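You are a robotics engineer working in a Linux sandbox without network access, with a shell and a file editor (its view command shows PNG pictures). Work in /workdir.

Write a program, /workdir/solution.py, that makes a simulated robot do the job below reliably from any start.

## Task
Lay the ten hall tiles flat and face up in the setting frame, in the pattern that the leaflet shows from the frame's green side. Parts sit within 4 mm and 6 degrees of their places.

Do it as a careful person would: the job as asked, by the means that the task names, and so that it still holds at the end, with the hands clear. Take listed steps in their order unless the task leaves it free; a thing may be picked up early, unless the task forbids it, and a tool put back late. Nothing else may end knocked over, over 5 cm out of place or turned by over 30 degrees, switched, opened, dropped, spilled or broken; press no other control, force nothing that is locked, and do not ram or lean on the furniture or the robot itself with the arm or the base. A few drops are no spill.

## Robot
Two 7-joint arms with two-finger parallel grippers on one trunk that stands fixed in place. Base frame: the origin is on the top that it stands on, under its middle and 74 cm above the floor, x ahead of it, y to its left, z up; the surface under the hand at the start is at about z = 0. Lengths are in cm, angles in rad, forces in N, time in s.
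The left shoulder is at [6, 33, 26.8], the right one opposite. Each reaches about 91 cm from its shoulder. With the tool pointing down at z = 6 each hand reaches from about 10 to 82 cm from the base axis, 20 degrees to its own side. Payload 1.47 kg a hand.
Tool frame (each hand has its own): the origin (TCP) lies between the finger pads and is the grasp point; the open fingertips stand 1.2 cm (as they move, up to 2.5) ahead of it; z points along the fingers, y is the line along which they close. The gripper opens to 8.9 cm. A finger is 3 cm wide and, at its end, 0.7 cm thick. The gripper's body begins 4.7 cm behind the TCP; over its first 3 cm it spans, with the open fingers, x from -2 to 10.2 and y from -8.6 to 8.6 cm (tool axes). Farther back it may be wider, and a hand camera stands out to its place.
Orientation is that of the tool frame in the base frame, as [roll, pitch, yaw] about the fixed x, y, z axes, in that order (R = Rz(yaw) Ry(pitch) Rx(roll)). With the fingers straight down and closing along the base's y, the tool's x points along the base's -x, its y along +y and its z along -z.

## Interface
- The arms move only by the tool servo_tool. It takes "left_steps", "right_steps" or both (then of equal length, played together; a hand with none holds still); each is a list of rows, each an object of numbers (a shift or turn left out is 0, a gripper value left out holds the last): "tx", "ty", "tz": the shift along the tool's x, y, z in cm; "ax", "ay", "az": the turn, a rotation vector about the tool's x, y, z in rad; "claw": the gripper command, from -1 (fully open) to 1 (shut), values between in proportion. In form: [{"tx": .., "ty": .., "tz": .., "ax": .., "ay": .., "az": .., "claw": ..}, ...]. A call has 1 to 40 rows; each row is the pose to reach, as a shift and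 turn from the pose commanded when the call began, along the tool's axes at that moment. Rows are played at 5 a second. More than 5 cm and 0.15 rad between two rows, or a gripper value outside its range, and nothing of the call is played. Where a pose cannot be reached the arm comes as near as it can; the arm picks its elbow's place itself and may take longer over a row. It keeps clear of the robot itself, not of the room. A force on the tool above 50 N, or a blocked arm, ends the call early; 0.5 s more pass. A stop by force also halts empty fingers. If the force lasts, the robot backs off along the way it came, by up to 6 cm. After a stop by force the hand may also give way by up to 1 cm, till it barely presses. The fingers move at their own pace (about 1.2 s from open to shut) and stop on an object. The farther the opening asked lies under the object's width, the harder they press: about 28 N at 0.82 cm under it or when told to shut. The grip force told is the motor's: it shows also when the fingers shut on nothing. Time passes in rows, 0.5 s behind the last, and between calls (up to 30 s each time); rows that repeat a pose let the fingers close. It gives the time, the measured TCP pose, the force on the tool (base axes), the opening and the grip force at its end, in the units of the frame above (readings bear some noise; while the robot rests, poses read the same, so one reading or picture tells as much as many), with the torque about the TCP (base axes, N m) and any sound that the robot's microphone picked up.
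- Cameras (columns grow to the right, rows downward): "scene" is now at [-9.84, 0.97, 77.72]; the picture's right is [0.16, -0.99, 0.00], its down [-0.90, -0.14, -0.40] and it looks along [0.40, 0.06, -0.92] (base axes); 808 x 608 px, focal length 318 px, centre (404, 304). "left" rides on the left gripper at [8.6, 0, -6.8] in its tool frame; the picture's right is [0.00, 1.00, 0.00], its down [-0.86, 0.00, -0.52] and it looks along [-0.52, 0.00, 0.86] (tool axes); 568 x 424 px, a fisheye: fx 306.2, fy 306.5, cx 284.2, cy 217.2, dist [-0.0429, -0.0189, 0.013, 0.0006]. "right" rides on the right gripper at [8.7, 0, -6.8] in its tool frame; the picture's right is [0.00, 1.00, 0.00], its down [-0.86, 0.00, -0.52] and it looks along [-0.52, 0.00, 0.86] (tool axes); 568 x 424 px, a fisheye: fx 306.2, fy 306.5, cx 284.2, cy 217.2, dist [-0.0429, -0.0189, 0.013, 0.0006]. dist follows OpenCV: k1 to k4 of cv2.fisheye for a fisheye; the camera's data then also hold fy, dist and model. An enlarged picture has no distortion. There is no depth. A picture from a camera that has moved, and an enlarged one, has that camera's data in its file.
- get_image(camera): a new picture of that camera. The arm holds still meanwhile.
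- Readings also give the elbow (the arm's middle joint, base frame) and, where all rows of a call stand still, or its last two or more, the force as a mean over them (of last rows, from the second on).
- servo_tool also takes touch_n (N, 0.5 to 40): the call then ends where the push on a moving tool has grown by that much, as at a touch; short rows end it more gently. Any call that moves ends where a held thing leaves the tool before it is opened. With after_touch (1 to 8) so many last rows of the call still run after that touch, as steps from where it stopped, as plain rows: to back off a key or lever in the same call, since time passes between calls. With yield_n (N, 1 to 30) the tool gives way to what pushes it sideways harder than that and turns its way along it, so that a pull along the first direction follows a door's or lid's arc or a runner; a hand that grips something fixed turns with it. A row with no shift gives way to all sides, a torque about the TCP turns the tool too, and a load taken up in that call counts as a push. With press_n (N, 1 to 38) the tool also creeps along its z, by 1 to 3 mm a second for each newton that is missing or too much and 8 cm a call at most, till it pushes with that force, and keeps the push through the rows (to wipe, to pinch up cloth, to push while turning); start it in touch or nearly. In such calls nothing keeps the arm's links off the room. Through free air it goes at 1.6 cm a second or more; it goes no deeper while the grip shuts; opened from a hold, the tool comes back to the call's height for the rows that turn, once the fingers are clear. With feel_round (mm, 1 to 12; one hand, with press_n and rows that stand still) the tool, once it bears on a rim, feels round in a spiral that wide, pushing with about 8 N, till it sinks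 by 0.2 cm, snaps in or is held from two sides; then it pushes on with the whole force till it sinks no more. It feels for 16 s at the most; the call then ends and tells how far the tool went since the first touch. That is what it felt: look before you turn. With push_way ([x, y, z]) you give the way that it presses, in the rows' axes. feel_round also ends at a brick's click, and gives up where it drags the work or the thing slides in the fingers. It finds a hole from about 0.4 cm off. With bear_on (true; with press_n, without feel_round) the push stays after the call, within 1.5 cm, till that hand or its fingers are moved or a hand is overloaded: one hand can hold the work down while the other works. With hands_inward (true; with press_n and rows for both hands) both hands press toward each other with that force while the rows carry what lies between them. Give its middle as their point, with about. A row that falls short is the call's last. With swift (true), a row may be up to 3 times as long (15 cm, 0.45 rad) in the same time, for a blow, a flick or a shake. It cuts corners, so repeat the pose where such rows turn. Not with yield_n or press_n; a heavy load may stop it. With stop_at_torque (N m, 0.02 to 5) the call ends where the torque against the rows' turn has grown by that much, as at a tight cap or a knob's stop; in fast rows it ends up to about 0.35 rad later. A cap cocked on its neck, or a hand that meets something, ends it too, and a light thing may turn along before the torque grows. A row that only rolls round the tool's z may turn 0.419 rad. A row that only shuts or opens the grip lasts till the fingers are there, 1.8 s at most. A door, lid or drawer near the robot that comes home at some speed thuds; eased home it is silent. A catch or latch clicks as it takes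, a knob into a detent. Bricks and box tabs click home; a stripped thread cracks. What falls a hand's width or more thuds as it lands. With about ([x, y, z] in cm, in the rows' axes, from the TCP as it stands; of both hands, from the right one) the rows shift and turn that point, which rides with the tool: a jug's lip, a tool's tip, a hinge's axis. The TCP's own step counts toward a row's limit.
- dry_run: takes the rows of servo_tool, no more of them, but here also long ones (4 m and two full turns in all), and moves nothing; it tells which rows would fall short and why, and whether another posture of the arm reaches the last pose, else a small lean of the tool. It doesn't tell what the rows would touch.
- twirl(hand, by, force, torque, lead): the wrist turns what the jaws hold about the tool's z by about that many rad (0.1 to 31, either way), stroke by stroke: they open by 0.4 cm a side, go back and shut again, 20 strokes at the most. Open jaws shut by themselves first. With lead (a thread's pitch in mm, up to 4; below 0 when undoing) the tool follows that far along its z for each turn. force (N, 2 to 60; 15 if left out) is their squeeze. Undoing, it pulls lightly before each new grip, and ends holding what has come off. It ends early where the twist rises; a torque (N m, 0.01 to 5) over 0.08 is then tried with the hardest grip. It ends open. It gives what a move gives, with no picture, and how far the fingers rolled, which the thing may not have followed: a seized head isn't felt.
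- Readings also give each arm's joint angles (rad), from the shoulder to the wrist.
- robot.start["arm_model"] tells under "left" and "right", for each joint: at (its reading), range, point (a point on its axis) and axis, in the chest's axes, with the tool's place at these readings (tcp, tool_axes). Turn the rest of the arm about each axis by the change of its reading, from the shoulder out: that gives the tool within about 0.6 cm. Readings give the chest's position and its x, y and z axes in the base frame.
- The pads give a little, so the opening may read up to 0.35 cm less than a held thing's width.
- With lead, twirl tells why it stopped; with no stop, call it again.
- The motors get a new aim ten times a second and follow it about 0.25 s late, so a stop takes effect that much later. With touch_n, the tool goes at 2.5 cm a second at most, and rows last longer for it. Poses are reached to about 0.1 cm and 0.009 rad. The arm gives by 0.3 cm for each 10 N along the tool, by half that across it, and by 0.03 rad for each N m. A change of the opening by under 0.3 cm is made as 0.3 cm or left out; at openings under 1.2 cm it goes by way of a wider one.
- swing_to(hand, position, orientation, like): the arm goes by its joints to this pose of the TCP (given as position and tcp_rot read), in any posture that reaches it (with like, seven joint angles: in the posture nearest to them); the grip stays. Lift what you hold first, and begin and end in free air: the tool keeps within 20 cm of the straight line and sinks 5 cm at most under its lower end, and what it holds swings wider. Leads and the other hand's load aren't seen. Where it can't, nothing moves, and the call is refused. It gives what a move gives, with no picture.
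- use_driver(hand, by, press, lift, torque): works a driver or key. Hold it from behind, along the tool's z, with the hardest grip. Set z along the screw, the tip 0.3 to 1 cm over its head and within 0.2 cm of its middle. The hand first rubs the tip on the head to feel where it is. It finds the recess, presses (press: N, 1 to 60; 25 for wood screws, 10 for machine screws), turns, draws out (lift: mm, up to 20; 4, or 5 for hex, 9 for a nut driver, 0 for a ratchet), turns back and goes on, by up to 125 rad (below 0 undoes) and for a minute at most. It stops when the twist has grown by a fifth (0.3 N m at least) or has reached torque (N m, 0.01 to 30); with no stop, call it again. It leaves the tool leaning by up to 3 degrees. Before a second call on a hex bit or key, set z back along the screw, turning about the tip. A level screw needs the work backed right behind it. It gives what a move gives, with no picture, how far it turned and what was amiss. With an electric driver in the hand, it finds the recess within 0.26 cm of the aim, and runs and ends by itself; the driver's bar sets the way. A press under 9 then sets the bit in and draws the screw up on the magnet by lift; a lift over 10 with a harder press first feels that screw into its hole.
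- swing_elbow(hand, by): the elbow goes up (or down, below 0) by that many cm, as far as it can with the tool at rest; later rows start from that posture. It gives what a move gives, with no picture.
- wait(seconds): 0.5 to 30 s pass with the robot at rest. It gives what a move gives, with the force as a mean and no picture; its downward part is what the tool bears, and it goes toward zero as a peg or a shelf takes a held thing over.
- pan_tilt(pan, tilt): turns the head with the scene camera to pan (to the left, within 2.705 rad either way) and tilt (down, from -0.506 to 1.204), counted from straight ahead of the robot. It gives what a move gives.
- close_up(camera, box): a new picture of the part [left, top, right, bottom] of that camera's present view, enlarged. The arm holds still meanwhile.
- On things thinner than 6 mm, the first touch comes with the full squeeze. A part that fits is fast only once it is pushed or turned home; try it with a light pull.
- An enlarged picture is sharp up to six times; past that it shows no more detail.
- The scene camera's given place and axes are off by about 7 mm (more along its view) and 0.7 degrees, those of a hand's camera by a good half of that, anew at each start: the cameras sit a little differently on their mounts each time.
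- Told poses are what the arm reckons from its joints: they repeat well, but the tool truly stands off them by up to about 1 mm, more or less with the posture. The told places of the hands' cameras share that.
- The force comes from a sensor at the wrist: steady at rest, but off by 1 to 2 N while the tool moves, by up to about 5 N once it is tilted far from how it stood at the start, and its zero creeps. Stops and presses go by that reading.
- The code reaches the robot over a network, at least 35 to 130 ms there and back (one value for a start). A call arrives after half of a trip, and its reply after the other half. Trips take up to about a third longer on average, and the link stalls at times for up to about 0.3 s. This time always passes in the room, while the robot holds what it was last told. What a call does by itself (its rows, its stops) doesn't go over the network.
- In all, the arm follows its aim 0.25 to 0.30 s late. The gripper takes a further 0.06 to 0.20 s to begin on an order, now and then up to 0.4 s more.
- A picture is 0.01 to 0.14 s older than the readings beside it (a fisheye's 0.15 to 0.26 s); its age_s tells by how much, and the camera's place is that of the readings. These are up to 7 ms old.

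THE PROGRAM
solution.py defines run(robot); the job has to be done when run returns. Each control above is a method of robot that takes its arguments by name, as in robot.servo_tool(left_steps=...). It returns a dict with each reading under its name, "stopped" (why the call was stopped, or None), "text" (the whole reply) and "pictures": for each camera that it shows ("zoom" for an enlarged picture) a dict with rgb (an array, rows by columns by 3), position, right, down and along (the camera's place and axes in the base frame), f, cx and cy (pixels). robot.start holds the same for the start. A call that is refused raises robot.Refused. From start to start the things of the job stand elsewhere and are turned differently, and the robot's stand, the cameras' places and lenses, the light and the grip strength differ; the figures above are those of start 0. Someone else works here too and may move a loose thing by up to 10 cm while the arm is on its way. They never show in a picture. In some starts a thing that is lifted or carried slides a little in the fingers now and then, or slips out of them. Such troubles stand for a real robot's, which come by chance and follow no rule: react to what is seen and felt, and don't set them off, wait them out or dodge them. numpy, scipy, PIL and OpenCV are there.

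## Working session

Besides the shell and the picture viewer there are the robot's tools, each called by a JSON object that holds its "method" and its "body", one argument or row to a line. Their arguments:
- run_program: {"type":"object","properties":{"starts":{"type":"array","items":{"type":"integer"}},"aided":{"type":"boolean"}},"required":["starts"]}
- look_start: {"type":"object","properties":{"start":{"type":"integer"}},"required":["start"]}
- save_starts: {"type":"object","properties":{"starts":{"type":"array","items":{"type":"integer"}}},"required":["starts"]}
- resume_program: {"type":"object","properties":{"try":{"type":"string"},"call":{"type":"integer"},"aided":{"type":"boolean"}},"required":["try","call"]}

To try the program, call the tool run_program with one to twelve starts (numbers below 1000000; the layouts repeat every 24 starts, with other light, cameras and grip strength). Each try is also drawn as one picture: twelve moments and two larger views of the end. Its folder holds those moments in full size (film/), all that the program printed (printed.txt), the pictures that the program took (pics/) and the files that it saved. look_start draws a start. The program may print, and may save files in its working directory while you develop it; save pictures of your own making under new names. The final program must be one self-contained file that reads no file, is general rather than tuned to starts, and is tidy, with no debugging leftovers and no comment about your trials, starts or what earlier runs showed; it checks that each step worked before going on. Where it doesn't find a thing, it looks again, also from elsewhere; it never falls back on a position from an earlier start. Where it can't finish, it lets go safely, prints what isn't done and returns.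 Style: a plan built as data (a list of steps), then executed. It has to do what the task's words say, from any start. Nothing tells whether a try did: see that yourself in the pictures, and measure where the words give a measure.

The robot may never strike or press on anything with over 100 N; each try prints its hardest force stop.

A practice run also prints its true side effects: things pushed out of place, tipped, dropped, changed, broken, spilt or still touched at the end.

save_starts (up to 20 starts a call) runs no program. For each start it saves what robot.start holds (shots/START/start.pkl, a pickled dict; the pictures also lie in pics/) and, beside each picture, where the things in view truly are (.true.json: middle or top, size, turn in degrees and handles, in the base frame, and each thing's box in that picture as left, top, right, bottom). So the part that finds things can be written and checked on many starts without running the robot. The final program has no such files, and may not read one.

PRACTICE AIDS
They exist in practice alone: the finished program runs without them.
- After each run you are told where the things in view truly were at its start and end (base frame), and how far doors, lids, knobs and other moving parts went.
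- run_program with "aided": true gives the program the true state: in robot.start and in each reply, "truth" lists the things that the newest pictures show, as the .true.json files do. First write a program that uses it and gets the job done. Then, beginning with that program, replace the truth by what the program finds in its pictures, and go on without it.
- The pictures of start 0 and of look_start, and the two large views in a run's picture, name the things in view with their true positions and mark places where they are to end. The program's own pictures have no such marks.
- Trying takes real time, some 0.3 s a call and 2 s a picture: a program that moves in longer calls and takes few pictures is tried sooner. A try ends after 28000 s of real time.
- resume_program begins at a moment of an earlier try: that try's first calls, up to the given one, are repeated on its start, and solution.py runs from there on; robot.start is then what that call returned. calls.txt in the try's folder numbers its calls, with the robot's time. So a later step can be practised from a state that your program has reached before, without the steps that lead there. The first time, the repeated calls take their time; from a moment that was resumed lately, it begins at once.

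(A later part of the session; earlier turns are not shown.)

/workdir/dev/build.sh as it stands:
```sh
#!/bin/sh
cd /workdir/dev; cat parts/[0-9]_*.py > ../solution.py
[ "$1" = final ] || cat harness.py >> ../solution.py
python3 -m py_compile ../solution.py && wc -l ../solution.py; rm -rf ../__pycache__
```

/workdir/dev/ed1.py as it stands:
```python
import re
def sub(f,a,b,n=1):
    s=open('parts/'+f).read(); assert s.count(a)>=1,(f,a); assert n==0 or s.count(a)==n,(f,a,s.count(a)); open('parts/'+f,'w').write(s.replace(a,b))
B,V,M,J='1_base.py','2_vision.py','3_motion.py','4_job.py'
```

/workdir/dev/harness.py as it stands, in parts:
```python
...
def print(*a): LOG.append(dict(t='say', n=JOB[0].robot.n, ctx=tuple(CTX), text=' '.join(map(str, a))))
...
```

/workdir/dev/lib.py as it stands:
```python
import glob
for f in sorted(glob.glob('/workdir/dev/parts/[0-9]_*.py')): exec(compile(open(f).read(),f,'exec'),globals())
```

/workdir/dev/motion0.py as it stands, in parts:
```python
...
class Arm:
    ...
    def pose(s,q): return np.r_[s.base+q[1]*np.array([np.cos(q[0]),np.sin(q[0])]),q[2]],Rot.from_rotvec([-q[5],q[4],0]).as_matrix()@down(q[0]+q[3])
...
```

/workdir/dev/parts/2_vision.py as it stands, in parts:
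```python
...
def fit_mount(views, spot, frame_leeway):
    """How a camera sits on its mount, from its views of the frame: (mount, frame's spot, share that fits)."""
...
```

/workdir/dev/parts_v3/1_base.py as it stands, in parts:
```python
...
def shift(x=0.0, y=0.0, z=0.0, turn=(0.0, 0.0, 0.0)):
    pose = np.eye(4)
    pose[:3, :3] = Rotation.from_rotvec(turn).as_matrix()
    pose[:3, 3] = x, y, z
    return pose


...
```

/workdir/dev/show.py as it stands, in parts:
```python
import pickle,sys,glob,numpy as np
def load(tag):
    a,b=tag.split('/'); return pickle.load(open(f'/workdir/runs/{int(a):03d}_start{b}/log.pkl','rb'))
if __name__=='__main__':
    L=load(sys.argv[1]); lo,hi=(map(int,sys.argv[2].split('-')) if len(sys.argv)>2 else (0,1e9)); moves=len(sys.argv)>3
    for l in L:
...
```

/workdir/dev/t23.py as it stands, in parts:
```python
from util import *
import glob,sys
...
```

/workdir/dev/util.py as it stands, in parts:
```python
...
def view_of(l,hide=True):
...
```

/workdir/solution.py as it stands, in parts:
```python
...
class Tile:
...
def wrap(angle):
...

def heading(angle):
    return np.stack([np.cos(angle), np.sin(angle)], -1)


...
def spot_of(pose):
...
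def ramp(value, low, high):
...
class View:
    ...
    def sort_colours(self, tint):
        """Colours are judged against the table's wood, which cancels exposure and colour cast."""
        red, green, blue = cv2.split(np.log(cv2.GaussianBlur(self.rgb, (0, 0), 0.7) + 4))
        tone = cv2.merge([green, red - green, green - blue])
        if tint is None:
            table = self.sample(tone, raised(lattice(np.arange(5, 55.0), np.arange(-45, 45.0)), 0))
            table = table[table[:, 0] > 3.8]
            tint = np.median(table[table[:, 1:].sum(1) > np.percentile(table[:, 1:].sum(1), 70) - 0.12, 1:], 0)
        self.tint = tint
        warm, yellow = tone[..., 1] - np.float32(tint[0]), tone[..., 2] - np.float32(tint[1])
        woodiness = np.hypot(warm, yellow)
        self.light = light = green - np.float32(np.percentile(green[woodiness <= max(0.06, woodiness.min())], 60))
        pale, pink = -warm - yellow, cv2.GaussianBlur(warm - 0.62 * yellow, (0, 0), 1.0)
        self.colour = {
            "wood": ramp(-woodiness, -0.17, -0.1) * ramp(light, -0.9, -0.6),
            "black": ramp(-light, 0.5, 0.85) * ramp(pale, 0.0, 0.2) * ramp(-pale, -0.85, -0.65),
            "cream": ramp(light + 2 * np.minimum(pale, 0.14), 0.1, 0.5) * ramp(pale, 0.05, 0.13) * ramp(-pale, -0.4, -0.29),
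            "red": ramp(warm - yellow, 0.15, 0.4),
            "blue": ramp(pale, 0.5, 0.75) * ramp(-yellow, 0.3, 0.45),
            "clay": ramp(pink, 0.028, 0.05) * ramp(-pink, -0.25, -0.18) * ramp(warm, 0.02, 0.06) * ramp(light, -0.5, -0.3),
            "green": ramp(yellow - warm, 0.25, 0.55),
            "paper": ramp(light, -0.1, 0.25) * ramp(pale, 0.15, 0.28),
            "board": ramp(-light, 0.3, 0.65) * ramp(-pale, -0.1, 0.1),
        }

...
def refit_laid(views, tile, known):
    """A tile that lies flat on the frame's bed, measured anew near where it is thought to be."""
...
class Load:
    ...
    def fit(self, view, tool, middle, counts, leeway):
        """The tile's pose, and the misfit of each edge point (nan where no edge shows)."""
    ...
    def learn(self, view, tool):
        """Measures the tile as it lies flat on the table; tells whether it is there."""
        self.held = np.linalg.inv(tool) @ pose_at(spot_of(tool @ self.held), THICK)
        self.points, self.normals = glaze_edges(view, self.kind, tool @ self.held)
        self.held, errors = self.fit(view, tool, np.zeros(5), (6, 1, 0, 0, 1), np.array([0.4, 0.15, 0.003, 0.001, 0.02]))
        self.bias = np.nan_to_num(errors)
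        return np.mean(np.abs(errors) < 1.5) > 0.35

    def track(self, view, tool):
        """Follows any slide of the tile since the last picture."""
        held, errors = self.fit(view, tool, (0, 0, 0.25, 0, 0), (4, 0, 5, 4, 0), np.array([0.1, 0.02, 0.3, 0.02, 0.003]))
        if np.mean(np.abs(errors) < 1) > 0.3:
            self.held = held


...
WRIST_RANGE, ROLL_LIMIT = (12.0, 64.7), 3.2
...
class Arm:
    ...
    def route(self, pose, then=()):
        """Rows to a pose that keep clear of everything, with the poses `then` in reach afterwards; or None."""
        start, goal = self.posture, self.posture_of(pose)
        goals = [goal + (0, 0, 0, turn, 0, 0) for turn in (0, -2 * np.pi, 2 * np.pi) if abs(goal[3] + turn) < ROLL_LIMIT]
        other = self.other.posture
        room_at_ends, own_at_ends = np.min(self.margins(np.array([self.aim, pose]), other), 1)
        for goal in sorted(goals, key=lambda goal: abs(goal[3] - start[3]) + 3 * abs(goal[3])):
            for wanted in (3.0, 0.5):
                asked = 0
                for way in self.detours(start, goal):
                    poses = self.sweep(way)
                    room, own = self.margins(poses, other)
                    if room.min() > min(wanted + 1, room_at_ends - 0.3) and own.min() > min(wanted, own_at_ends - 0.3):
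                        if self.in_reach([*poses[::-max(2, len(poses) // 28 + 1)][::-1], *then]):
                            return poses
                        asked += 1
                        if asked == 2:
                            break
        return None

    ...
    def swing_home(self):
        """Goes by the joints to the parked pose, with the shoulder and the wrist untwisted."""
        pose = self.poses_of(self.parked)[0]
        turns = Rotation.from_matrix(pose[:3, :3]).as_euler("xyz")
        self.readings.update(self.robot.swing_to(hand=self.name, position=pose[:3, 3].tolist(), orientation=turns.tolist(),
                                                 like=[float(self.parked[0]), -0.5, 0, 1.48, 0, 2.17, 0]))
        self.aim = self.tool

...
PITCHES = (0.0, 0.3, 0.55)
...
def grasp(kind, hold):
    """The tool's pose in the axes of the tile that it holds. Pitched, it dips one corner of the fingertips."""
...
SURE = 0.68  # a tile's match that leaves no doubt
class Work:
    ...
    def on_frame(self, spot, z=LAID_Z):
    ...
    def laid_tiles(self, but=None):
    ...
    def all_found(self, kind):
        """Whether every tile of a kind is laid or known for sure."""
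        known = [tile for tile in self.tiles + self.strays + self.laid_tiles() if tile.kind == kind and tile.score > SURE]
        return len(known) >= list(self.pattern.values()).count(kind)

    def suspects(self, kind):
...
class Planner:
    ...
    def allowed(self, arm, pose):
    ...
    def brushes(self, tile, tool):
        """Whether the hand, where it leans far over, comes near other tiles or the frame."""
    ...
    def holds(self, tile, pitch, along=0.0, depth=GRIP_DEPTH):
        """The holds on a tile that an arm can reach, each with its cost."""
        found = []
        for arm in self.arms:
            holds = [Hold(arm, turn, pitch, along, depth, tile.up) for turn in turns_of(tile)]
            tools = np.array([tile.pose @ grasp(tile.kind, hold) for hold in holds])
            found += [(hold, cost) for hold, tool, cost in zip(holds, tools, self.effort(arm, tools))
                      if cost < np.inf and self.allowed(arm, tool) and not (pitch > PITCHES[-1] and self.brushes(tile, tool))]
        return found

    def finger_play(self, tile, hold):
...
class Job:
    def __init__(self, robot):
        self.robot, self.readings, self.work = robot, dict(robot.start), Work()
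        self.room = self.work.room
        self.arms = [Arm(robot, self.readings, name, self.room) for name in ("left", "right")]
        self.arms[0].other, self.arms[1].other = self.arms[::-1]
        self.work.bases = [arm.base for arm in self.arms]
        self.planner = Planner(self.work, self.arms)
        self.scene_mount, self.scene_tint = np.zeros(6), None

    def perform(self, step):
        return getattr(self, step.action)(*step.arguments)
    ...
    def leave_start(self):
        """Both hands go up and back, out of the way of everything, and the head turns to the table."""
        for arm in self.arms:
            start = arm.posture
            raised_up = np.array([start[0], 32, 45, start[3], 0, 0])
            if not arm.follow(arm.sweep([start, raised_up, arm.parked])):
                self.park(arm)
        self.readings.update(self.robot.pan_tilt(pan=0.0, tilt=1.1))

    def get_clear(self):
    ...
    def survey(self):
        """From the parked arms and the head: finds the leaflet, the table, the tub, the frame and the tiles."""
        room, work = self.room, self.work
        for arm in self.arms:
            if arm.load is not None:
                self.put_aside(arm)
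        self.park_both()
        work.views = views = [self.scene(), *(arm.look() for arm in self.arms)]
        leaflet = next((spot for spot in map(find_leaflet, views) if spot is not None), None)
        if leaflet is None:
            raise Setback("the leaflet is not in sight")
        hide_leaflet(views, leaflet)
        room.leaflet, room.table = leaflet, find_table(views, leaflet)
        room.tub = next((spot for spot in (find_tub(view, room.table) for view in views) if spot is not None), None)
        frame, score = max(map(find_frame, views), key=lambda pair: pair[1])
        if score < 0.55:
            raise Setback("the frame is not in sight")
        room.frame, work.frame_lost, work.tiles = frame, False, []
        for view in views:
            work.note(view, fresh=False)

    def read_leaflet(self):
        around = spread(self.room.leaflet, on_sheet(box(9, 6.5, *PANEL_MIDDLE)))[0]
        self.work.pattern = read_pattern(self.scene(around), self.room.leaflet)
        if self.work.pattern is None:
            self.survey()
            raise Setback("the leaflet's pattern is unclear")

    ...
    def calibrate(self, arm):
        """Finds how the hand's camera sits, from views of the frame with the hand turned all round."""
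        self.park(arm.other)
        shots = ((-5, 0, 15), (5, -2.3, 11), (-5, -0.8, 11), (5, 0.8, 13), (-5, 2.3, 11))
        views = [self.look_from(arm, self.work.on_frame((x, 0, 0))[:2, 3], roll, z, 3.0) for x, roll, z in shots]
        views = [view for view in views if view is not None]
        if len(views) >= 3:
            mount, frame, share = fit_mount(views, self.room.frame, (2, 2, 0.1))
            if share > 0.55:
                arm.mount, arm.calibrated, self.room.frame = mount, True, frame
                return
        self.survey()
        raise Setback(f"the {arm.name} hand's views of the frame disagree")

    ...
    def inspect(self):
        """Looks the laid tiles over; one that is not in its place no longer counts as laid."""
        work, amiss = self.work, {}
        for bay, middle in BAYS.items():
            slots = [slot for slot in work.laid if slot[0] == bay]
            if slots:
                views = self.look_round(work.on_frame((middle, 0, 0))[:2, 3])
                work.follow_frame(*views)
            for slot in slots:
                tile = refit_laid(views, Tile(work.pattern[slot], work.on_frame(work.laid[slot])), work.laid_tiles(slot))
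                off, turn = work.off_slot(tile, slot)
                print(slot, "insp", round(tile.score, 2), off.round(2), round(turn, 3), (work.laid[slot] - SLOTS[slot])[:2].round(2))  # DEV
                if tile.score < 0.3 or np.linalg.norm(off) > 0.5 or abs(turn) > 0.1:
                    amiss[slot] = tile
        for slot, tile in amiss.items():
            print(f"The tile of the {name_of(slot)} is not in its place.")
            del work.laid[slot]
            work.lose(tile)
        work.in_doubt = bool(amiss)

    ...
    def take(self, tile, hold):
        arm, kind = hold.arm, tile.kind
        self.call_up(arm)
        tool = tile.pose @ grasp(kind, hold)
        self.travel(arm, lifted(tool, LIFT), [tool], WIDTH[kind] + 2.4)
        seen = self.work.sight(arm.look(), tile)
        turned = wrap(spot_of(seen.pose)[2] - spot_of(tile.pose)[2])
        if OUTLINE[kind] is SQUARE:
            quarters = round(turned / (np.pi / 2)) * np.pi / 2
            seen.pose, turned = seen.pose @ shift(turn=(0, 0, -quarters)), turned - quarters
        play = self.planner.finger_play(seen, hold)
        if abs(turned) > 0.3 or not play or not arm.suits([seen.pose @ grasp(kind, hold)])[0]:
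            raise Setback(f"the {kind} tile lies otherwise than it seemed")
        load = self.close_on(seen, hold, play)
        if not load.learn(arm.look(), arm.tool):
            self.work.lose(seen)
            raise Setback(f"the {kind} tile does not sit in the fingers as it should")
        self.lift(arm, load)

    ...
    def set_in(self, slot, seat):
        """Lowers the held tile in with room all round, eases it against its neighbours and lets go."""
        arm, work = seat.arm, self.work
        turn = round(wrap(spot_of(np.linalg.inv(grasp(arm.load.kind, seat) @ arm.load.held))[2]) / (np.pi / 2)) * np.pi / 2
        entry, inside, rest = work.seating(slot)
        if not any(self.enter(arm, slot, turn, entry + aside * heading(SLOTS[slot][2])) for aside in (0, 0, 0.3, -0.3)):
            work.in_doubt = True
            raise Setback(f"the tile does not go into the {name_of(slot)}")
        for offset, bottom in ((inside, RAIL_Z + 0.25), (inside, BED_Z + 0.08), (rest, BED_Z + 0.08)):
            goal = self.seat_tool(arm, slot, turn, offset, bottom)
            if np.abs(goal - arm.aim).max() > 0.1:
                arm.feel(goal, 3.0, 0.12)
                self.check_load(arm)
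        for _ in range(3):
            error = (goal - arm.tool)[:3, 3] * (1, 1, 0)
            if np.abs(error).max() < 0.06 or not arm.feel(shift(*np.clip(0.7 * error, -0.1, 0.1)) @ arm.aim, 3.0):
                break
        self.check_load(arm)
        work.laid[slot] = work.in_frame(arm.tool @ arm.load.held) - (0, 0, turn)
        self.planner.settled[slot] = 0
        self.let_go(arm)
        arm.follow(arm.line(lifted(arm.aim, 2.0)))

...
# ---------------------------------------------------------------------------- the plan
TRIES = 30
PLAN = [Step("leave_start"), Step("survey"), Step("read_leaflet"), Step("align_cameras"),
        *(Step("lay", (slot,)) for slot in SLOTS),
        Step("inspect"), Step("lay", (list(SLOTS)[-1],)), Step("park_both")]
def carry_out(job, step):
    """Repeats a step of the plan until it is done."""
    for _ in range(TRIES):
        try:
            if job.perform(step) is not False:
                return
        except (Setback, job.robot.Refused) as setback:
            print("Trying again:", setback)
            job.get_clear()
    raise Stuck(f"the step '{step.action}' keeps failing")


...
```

```bash
cd /workdir/dev; cat > t34.py <<'EOF'
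from util import *
L=load('21/96'); pics=[l for l in L if l['t']=='pic' and l['ctx'][-1].startswith('calibrate')][:5]
for d in (0.4,1,2,5):
  for k in (1,3):
    views=[view_of(p) for p in pics]
    for v in views[k:]: v.told=shift(d*0.6,d*0.8)@v.told
    m,f,share=fit_mount(views,pics[0]['frame'],(2,2,0.1)); print(d,k,round(share,2),m.round(2))
for s in range(96,108):
    L=load(f'21/{s}'); l=[l for l in L if l['t']=='pic' and l['cam']=='scene' and l['ctx']==()][0]
    m,f,share=fit_mount([view_of(l)],l['frame'],(0.05,0.05,0.003)); nxt=[x for x in L if x['t']=='pic' and x['cam']=='scene' and x['n']>l['n']][0]
    print(s,round(share,2),np.abs(m-nxt['mount']).round(3))
EOF
python3 t34.py; python3 t23.py '01[256]'
```

```text
('left', 'left') believed [-0.07 -0.01] true [-0.09 -0.02] sd [0.05 0.12] max 0.22
('left', 'far') believed [-0.16  0.06] true [-0.18  0.05] sd [0.11 0.03] max 0.34
('left', 'middle') believed [-0.12  0.11] true [-0.12  0.08] sd [0.05 0.08] max 0.28
('left', 'right') believed [-0.08  0.1 ] true [-0.12  0.13] sd [0.06 0.1 ] max 0.42
('left', 'near') believed [-0.03  0.06] true [-0.05  0.04] sd [0.09 0.06] max 0.27
('right', 'left') believed [-0.06  0.  ] true [-0.06  0.04] sd [0.05 0.08] max 0.19
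('right', 'far') believed [-0.15  0.04] true [-0.15  0.07] sd [0.09 0.05] max 0.31
('right', 'middle') believed [-0.11  0.1 ] true [-0.09  0.09] sd [0.08 0.06] max 0.27
('right', 'right') believed [-0.08  0.09] true [-0.08  0.14] sd [0.09 0.12] max 0.37
('right', 'near') believed [-0.02  0.03] true [-0.03  0.03] sd [0.16 0.05] max 0.36Traceback (most recent call last):
  File "/workdir/dev/t34.py", line 2, in <module>
    L=load('21/96'); pics=[l for l in L if l['t']=='pic' and l['ctx'][-1].startswith('calibrate')][:5]
                                                             ~~~~~~~~^^^^
IndexError: tuple index out of range
```

```bash
cd /workdir/dev; sed -i "s/l\['ctx'\]\[-1\].startswith('calibrate')/l['ctx'] and l['ctx'][-1].startswith('calibrate')/" t34.py; python3 t34.py
```

```text
0.4 1 0.0 [ 0.14  0.35  0.12 -0.01  0.01 -0.01]
0.4 3 0.46 [-0.    0.53  0.2  -0.01  0.01 -0.01]
1 1 0.33 [ 0.14  0.36  0.12 -0.01  0.01 -0.01]
1 3 0.54 [-0.16  0.7   0.31 -0.01  0.01 -0.01]
2 1 0.46 [ 0.14  0.36  0.12 -0.01  0.01 -0.01]
2 3 0.64 [-0.46  1.    0.49 -0.01  0.01 -0.01]
5 1 0.37 [-0.79 -0.56 -0.27 -0.01  0.02 -0.07]
5 3 0.07 [ 0.16  0.36  0.13 -0.01  0.01 -0.01]
96 0.95 [0.003 0.    0.001 0.    0.    0.   ]
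97 0.95 [0.018 0.003 0.004 0.    0.    0.   ]
98 0.96 [0.005 0.004 0.004 0.    0.    0.   ]
99 0.94 [0.018 0.01  0.037 0.    0.    0.   ]
100 0.96 [0.002 0.    0.001 0.    0.    0.   ]
101 0.96 [0.    0.013 0.    0.    0.    0.   ]
102 0.96 [0.002 0.001 0.001 0.    0.    0.   ]
103 0.96 [0.001 0.    0.    0.    0.    0.   ]
104 0.93 [0.28  0.223 0.096 0.003 0.003 0.001]
105 0.96 [0.002 0.001 0.    0.    0.    0.   ]
106 0.96 [0.003 0.002 0.002 0.    0.    0.   ]
107 0.96 [0.012 0.013 0.001 0.    0.    0.   ]
```

```bash
cd /workdir/dev; for r in 012 015 016 020; do python3 t33.py $r | grep -o "views share [0-9.]*" | awk '{print $3}' | sort | head -5 | tr '\n' ' '; echo; done
```

```text
0.80 0.90 0.92 0.93 0.94 
0.79 0.84 0.84 0.86 0.88 
0.75 0.85 0.89 0.90 0.90 multiprocessing.pool.RemoteTraceback: 
"""
Traceback (most recent call last):
  File "/workdir/dev/t33.py", line 13, in one
    mount,frame,share=fit_mount([view_of(p) for p in pics],pics[0]['frame'],(2,2,0.1))
                                                           ~~~~^^^
IndexError: list index out of range
"""

The above exception was the direct cause of the following exception:

Traceback (most recent call last):
  File "/workdir/dev/t33.py", line 16, in <module>
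    if __name__=='__main__': print('\n'.join(Pool(2).map(one,sorted(glob.glob('/workdir/runs/%s_start*'%sys.argv[1])))))
                                             ~~~~~~~~~~~^^^^^^^^^^^^^^^^^^^^^^^^^^^^^^^^^^^^^^^^^^^^^^^^^^^^^^^^^^^^^^
IndexError: list index out of range
```

```bash
cd /workdir/dev; cat > /tmp/e.py <<'EOF'
exec(open('ed1.py').read())
import re
sub(J,"if share > 0.55:","if share > 0.68:")
a=open('parts/'+J).read(); a=''.join(l for l in a.splitlines(True) if '# DEV' not in l); open('parts/'+J,'w').write(a)
sub(J,'''        self.scene_mount, self.scene_tint = np.zeros(6), None
''','''        self.scene_mount, self.scene_tint = np.zeros(6), None
        self.head_turns = itertools.cycle([(0.0, 1.1), (0.45, 1.0), (-0.45, 1.0), (0.0, 0.85)])
''')
sub(J,'''        self.readings.update(self.robot.pan_tilt(pan=0.0, tilt=1.1))
''','''        self.turn_head()

    def turn_head(self):
        """Turns the head to the table; each further time, to another part of it."""
        pan, tilt = next(self.head_turns)
        self.readings.update(self.robot.pan_tilt(pan=pan, tilt=tilt))
''')
sub(J,'''        if leaflet is None:
            raise Setback''','''        if leaflet is None:
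            self.turn_head()
            raise Setback''')
sub(J,'''        if score < 0.55:
            raise Setback''','''        if score < 0.55:
            self.turn_head()
            raise Setback''')
sub(J,'''        if self.work.pattern is None:
            self.survey()''','''        if self.work.pattern is None:
            self.turn_head()
            self.survey()''')
sub(J,'''        except (Setback, job.robot.Refused) as setback:
''','''        except (Setback, job.robot.Refused, *FIT_ERRORS) as setback:
''')
sub(J,'''TRIES = 30
''','''TRIES = 30
FIT_ERRORS = ValueError, cv2.error  # raised where a picture shows too little to fit anything to
''')
EOF
python3 /tmp/e.py; ./build.sh final; cd ..; awk 'length>120{print FILENAME":"NR": "length}' solution.py; python3 - <<'EOF'
import ast,re,collections
src=open('/workdir/solution.py').read(); t=ast.parse(src)
words=collections.Counter(re.findall(r'[A-Za-z_][A-Za-z_0-9]*',src))
print('once:',[n for n in {x.name for x in ast.walk(t) if isinstance(x,(ast.FunctionDef,ast.ClassDef))}|{x.id for x in ast.walk(t) if isinstance(x,ast.Name) and isinstance(x.ctx,ast.Store)}|{x.attr for x in ast.walk(t) if isinstance(x,ast.Attribute) and isinstance(x.ctx,ast.Store)} if words[n]<2])
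for f in ast.walk(t):
    if isinstance(f,ast.FunctionDef):
        loads={x.id for x in ast.walk(f) if isinstance(x,ast.Name) and isinstance(x.ctx,ast.Load)}
        un=[n for n in {x.id for x in ast.walk(f) if isinstance(x,ast.Name) and isinstance(x.ctx,ast.Store)}|{a.arg for a in f.args.args} if n not in loads and n not in('_','self')]
        if un: print(f.name,un)
EOF
grep -n "print(" solution.py
```

```text
2004 ../solution.py
solution.py:258: 124
solution.py:261: 123
solution.py:773: 121
solution.py:779: 121
solution.py:970: 121
solution.py:1026: 123
solution.py:1260: 122
solution.py:1360: 126
solution.py:1764: 121
solution.py:1939: 123
once: ['run']
152:def footprint(tile):
157:    return gap(footprint(tile), footprint(other))[0] < -0.8
1413:        outline, obstacles = footprint(tile), self.work.obstacles(tile)
1427:        outline, heights = footprint(tile), corners_of(tile)[:, 2]
1769:            print(f"The tile of the {name_of(slot)} is not in its place.")
1911:        beside = any(gap(shadow(tip), footprint(tile))[0] < 0.1 for tip in tips for tile in self.work.laid_tiles())
1990:            print("Trying again:", setback)
2000:        print("All ten tiles are laid.")
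2002:        print(f"Stopped: {reason}.")
2004:        print("Not laid:", ", ".join(name_of(slot) for slot in SLOTS if slot not in job.work.laid) or "none")
```

```bash
cd /workdir/dev; cat > /tmp/e.py <<'EOF'
exec(open('ed1.py').read())
sub(V,'''            "cream": ramp(light + 2 * np.minimum(pale, 0.14), 0.1, 0.5) * ramp(pale, 0.05, 0.13) * ramp(-pale, -0.4, -0.29),
''','''            "cream": (ramp(light + 2 * np.minimum(pale, 0.14), 0.1, 0.5)
                      * ramp(pale, 0.05, 0.13) * ramp(-pale, -0.4, -0.29)),
''')
sub(V,'''            "clay": ramp(pink, 0.028, 0.05) * ramp(-pink, -0.25, -0.18) * ramp(warm, 0.02, 0.06) * ramp(light, -0.5, -0.3),
''','''            "clay": (ramp(pink, 0.028, 0.05) * ramp(-pink, -0.25, -0.18)
                     * ramp(warm, 0.02, 0.06) * ramp(light, -0.5, -0.3)),
''')
sub(V,'''        self.held, errors = self.fit(view, tool, np.zeros(5), (6, 1, 0, 0, 1), np.array([0.4, 0.15, 0.003, 0.001, 0.02]))
''','''        self.held, errors = self.fit(view, tool, np.zeros(5), (6, 1, 0, 0, 1), (0.4, 0.15, 0.003, 0.001, 0.02))
''')
sub(V,'''        held, errors = self.fit(view, tool, (0, 0, 0.25, 0, 0), (4, 0, 5, 4, 0), np.array([0.1, 0.02, 0.3, 0.02, 0.003]))
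''','''        held, errors = self.fit(view, tool, (0, 0, 0.25, 0, 0), (4, 0, 5, 4, 0), (0.1, 0.02, 0.3, 0.02, 0.003))
''')
sub(M,'''        goals = [goal + (0, 0, 0, turn, 0, 0) for turn in (0, -2 * np.pi, 2 * np.pi) if abs(goal[3] + turn) < ROLL_LIMIT]
''','''        goals = [goal + (0, 0, 0, turn, 0, 0) for turn in (0, -2 * np.pi, 2 * np.pi)
                 if abs(goal[3] + turn) < ROLL_LIMIT]
''')
sub(M,'''        self.readings.update(self.robot.swing_to(hand=self.name, position=pose[:3, 3].tolist(), orientation=turns.tolist(),
                                                 like=[float(self.parked[0]), -0.5, 0, 1.48, 0, 2.17, 0]))
''','''        untwisted = [float(self.parked[0]), -0.5, 0, 1.48, 0, 2.17, 0]
        self.readings.update(self.robot.swing_to(hand=self.name, position=pose[:3, 3].tolist(),
                                                 orientation=turns.tolist(), like=untwisted))
''')
sub(J,'''        known = [tile for tile in self.tiles + self.strays + self.laid_tiles() if tile.kind == kind and tile.score > SURE]
        return len(known) >= list(self.pattern.values()).count(kind)
''','''        known = [tile.kind for tile in self.tiles + self.strays + self.laid_tiles() if tile.score > SURE]
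        return known.count(kind) >= list(self.pattern.values()).count(kind)
''')
sub(J,'''                      if cost < np.inf and self.allowed(arm, tool) and not (pitch > PITCHES[-1] and self.brushes(tile, tool))]
''','''                      if cost < np.inf and self.allowed(arm, tool)
                      and not (pitch > PITCHES[-1] and self.brushes(tile, tool))]
''')
sub(J,'''                tile = refit_laid(views, Tile(work.pattern[slot], work.on_frame(work.laid[slot])), work.laid_tiles(slot))
''','''                expected = Tile(work.pattern[slot], work.on_frame(work.laid[slot]))
                tile = refit_laid(views, expected, work.laid_tiles(slot))
''')
sub(J,'''        turn = round(wrap(spot_of(np.linalg.inv(grasp(arm.load.kind, seat) @ arm.load.held))[2]) / (np.pi / 2)) * np.pi / 2
''','''        turn = whole_quarters(spot_of(np.linalg.inv(grasp(arm.load.kind, seat) @ arm.load.held))[2])
''')
sub(J,"quarters = round(turned / (np.pi / 2)) * np.pi / 2","quarters = whole_quarters(turned)")
sub(B,'''def heading(angle):''','''def whole_quarters(angle):
    return round(angle / (np.pi / 2)) * np.pi / 2


def heading(angle):''')
EOF
python3 /tmp/e.py; ./build.sh final; awk 'length>120{print FILENAME":"NR": "length}' ../solution.py; tail -32 ../solution.py; grep -n -i "trial\|start [0-9]\|DEV\|debug\|run [0-9]" ../solution.py
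```

```text
2014 ../solution.py


# ---------------------------------------------------------------------------- the plan
TRIES = 30
FIT_ERRORS = ValueError, cv2.error  # raised where a picture shows too little to fit anything to
PLAN = [Step("leave_start"), Step("survey"), Step("read_leaflet"), Step("align_cameras"),
        *(Step("lay", (slot,)) for slot in SLOTS),
        Step("inspect"), Step("lay", (list(SLOTS)[-1],)), Step("park_both")]


def carry_out(job, step):
    """Repeats a step of the plan until it is done."""
    for _ in range(TRIES):
        try:
            if job.perform(step) is not False:
                return
        except (Setback, job.robot.Refused, *FIT_ERRORS) as setback:
            print("Trying again:", setback)
            job.get_clear()
    raise Stuck(f"the step '{step.action}' keeps failing")


def run(robot):
    job = Job(robot)
    try:
        for step in PLAN:
            carry_out(job, step)
        print("All ten tiles are laid.")
    except Stuck as reason:
        print(f"Stopped: {reason}.")
        job.give_up()
        print("Not laid:", ", ".join(name_of(slot) for slot in SLOTS if slot not in job.work.laid) or "none")
```

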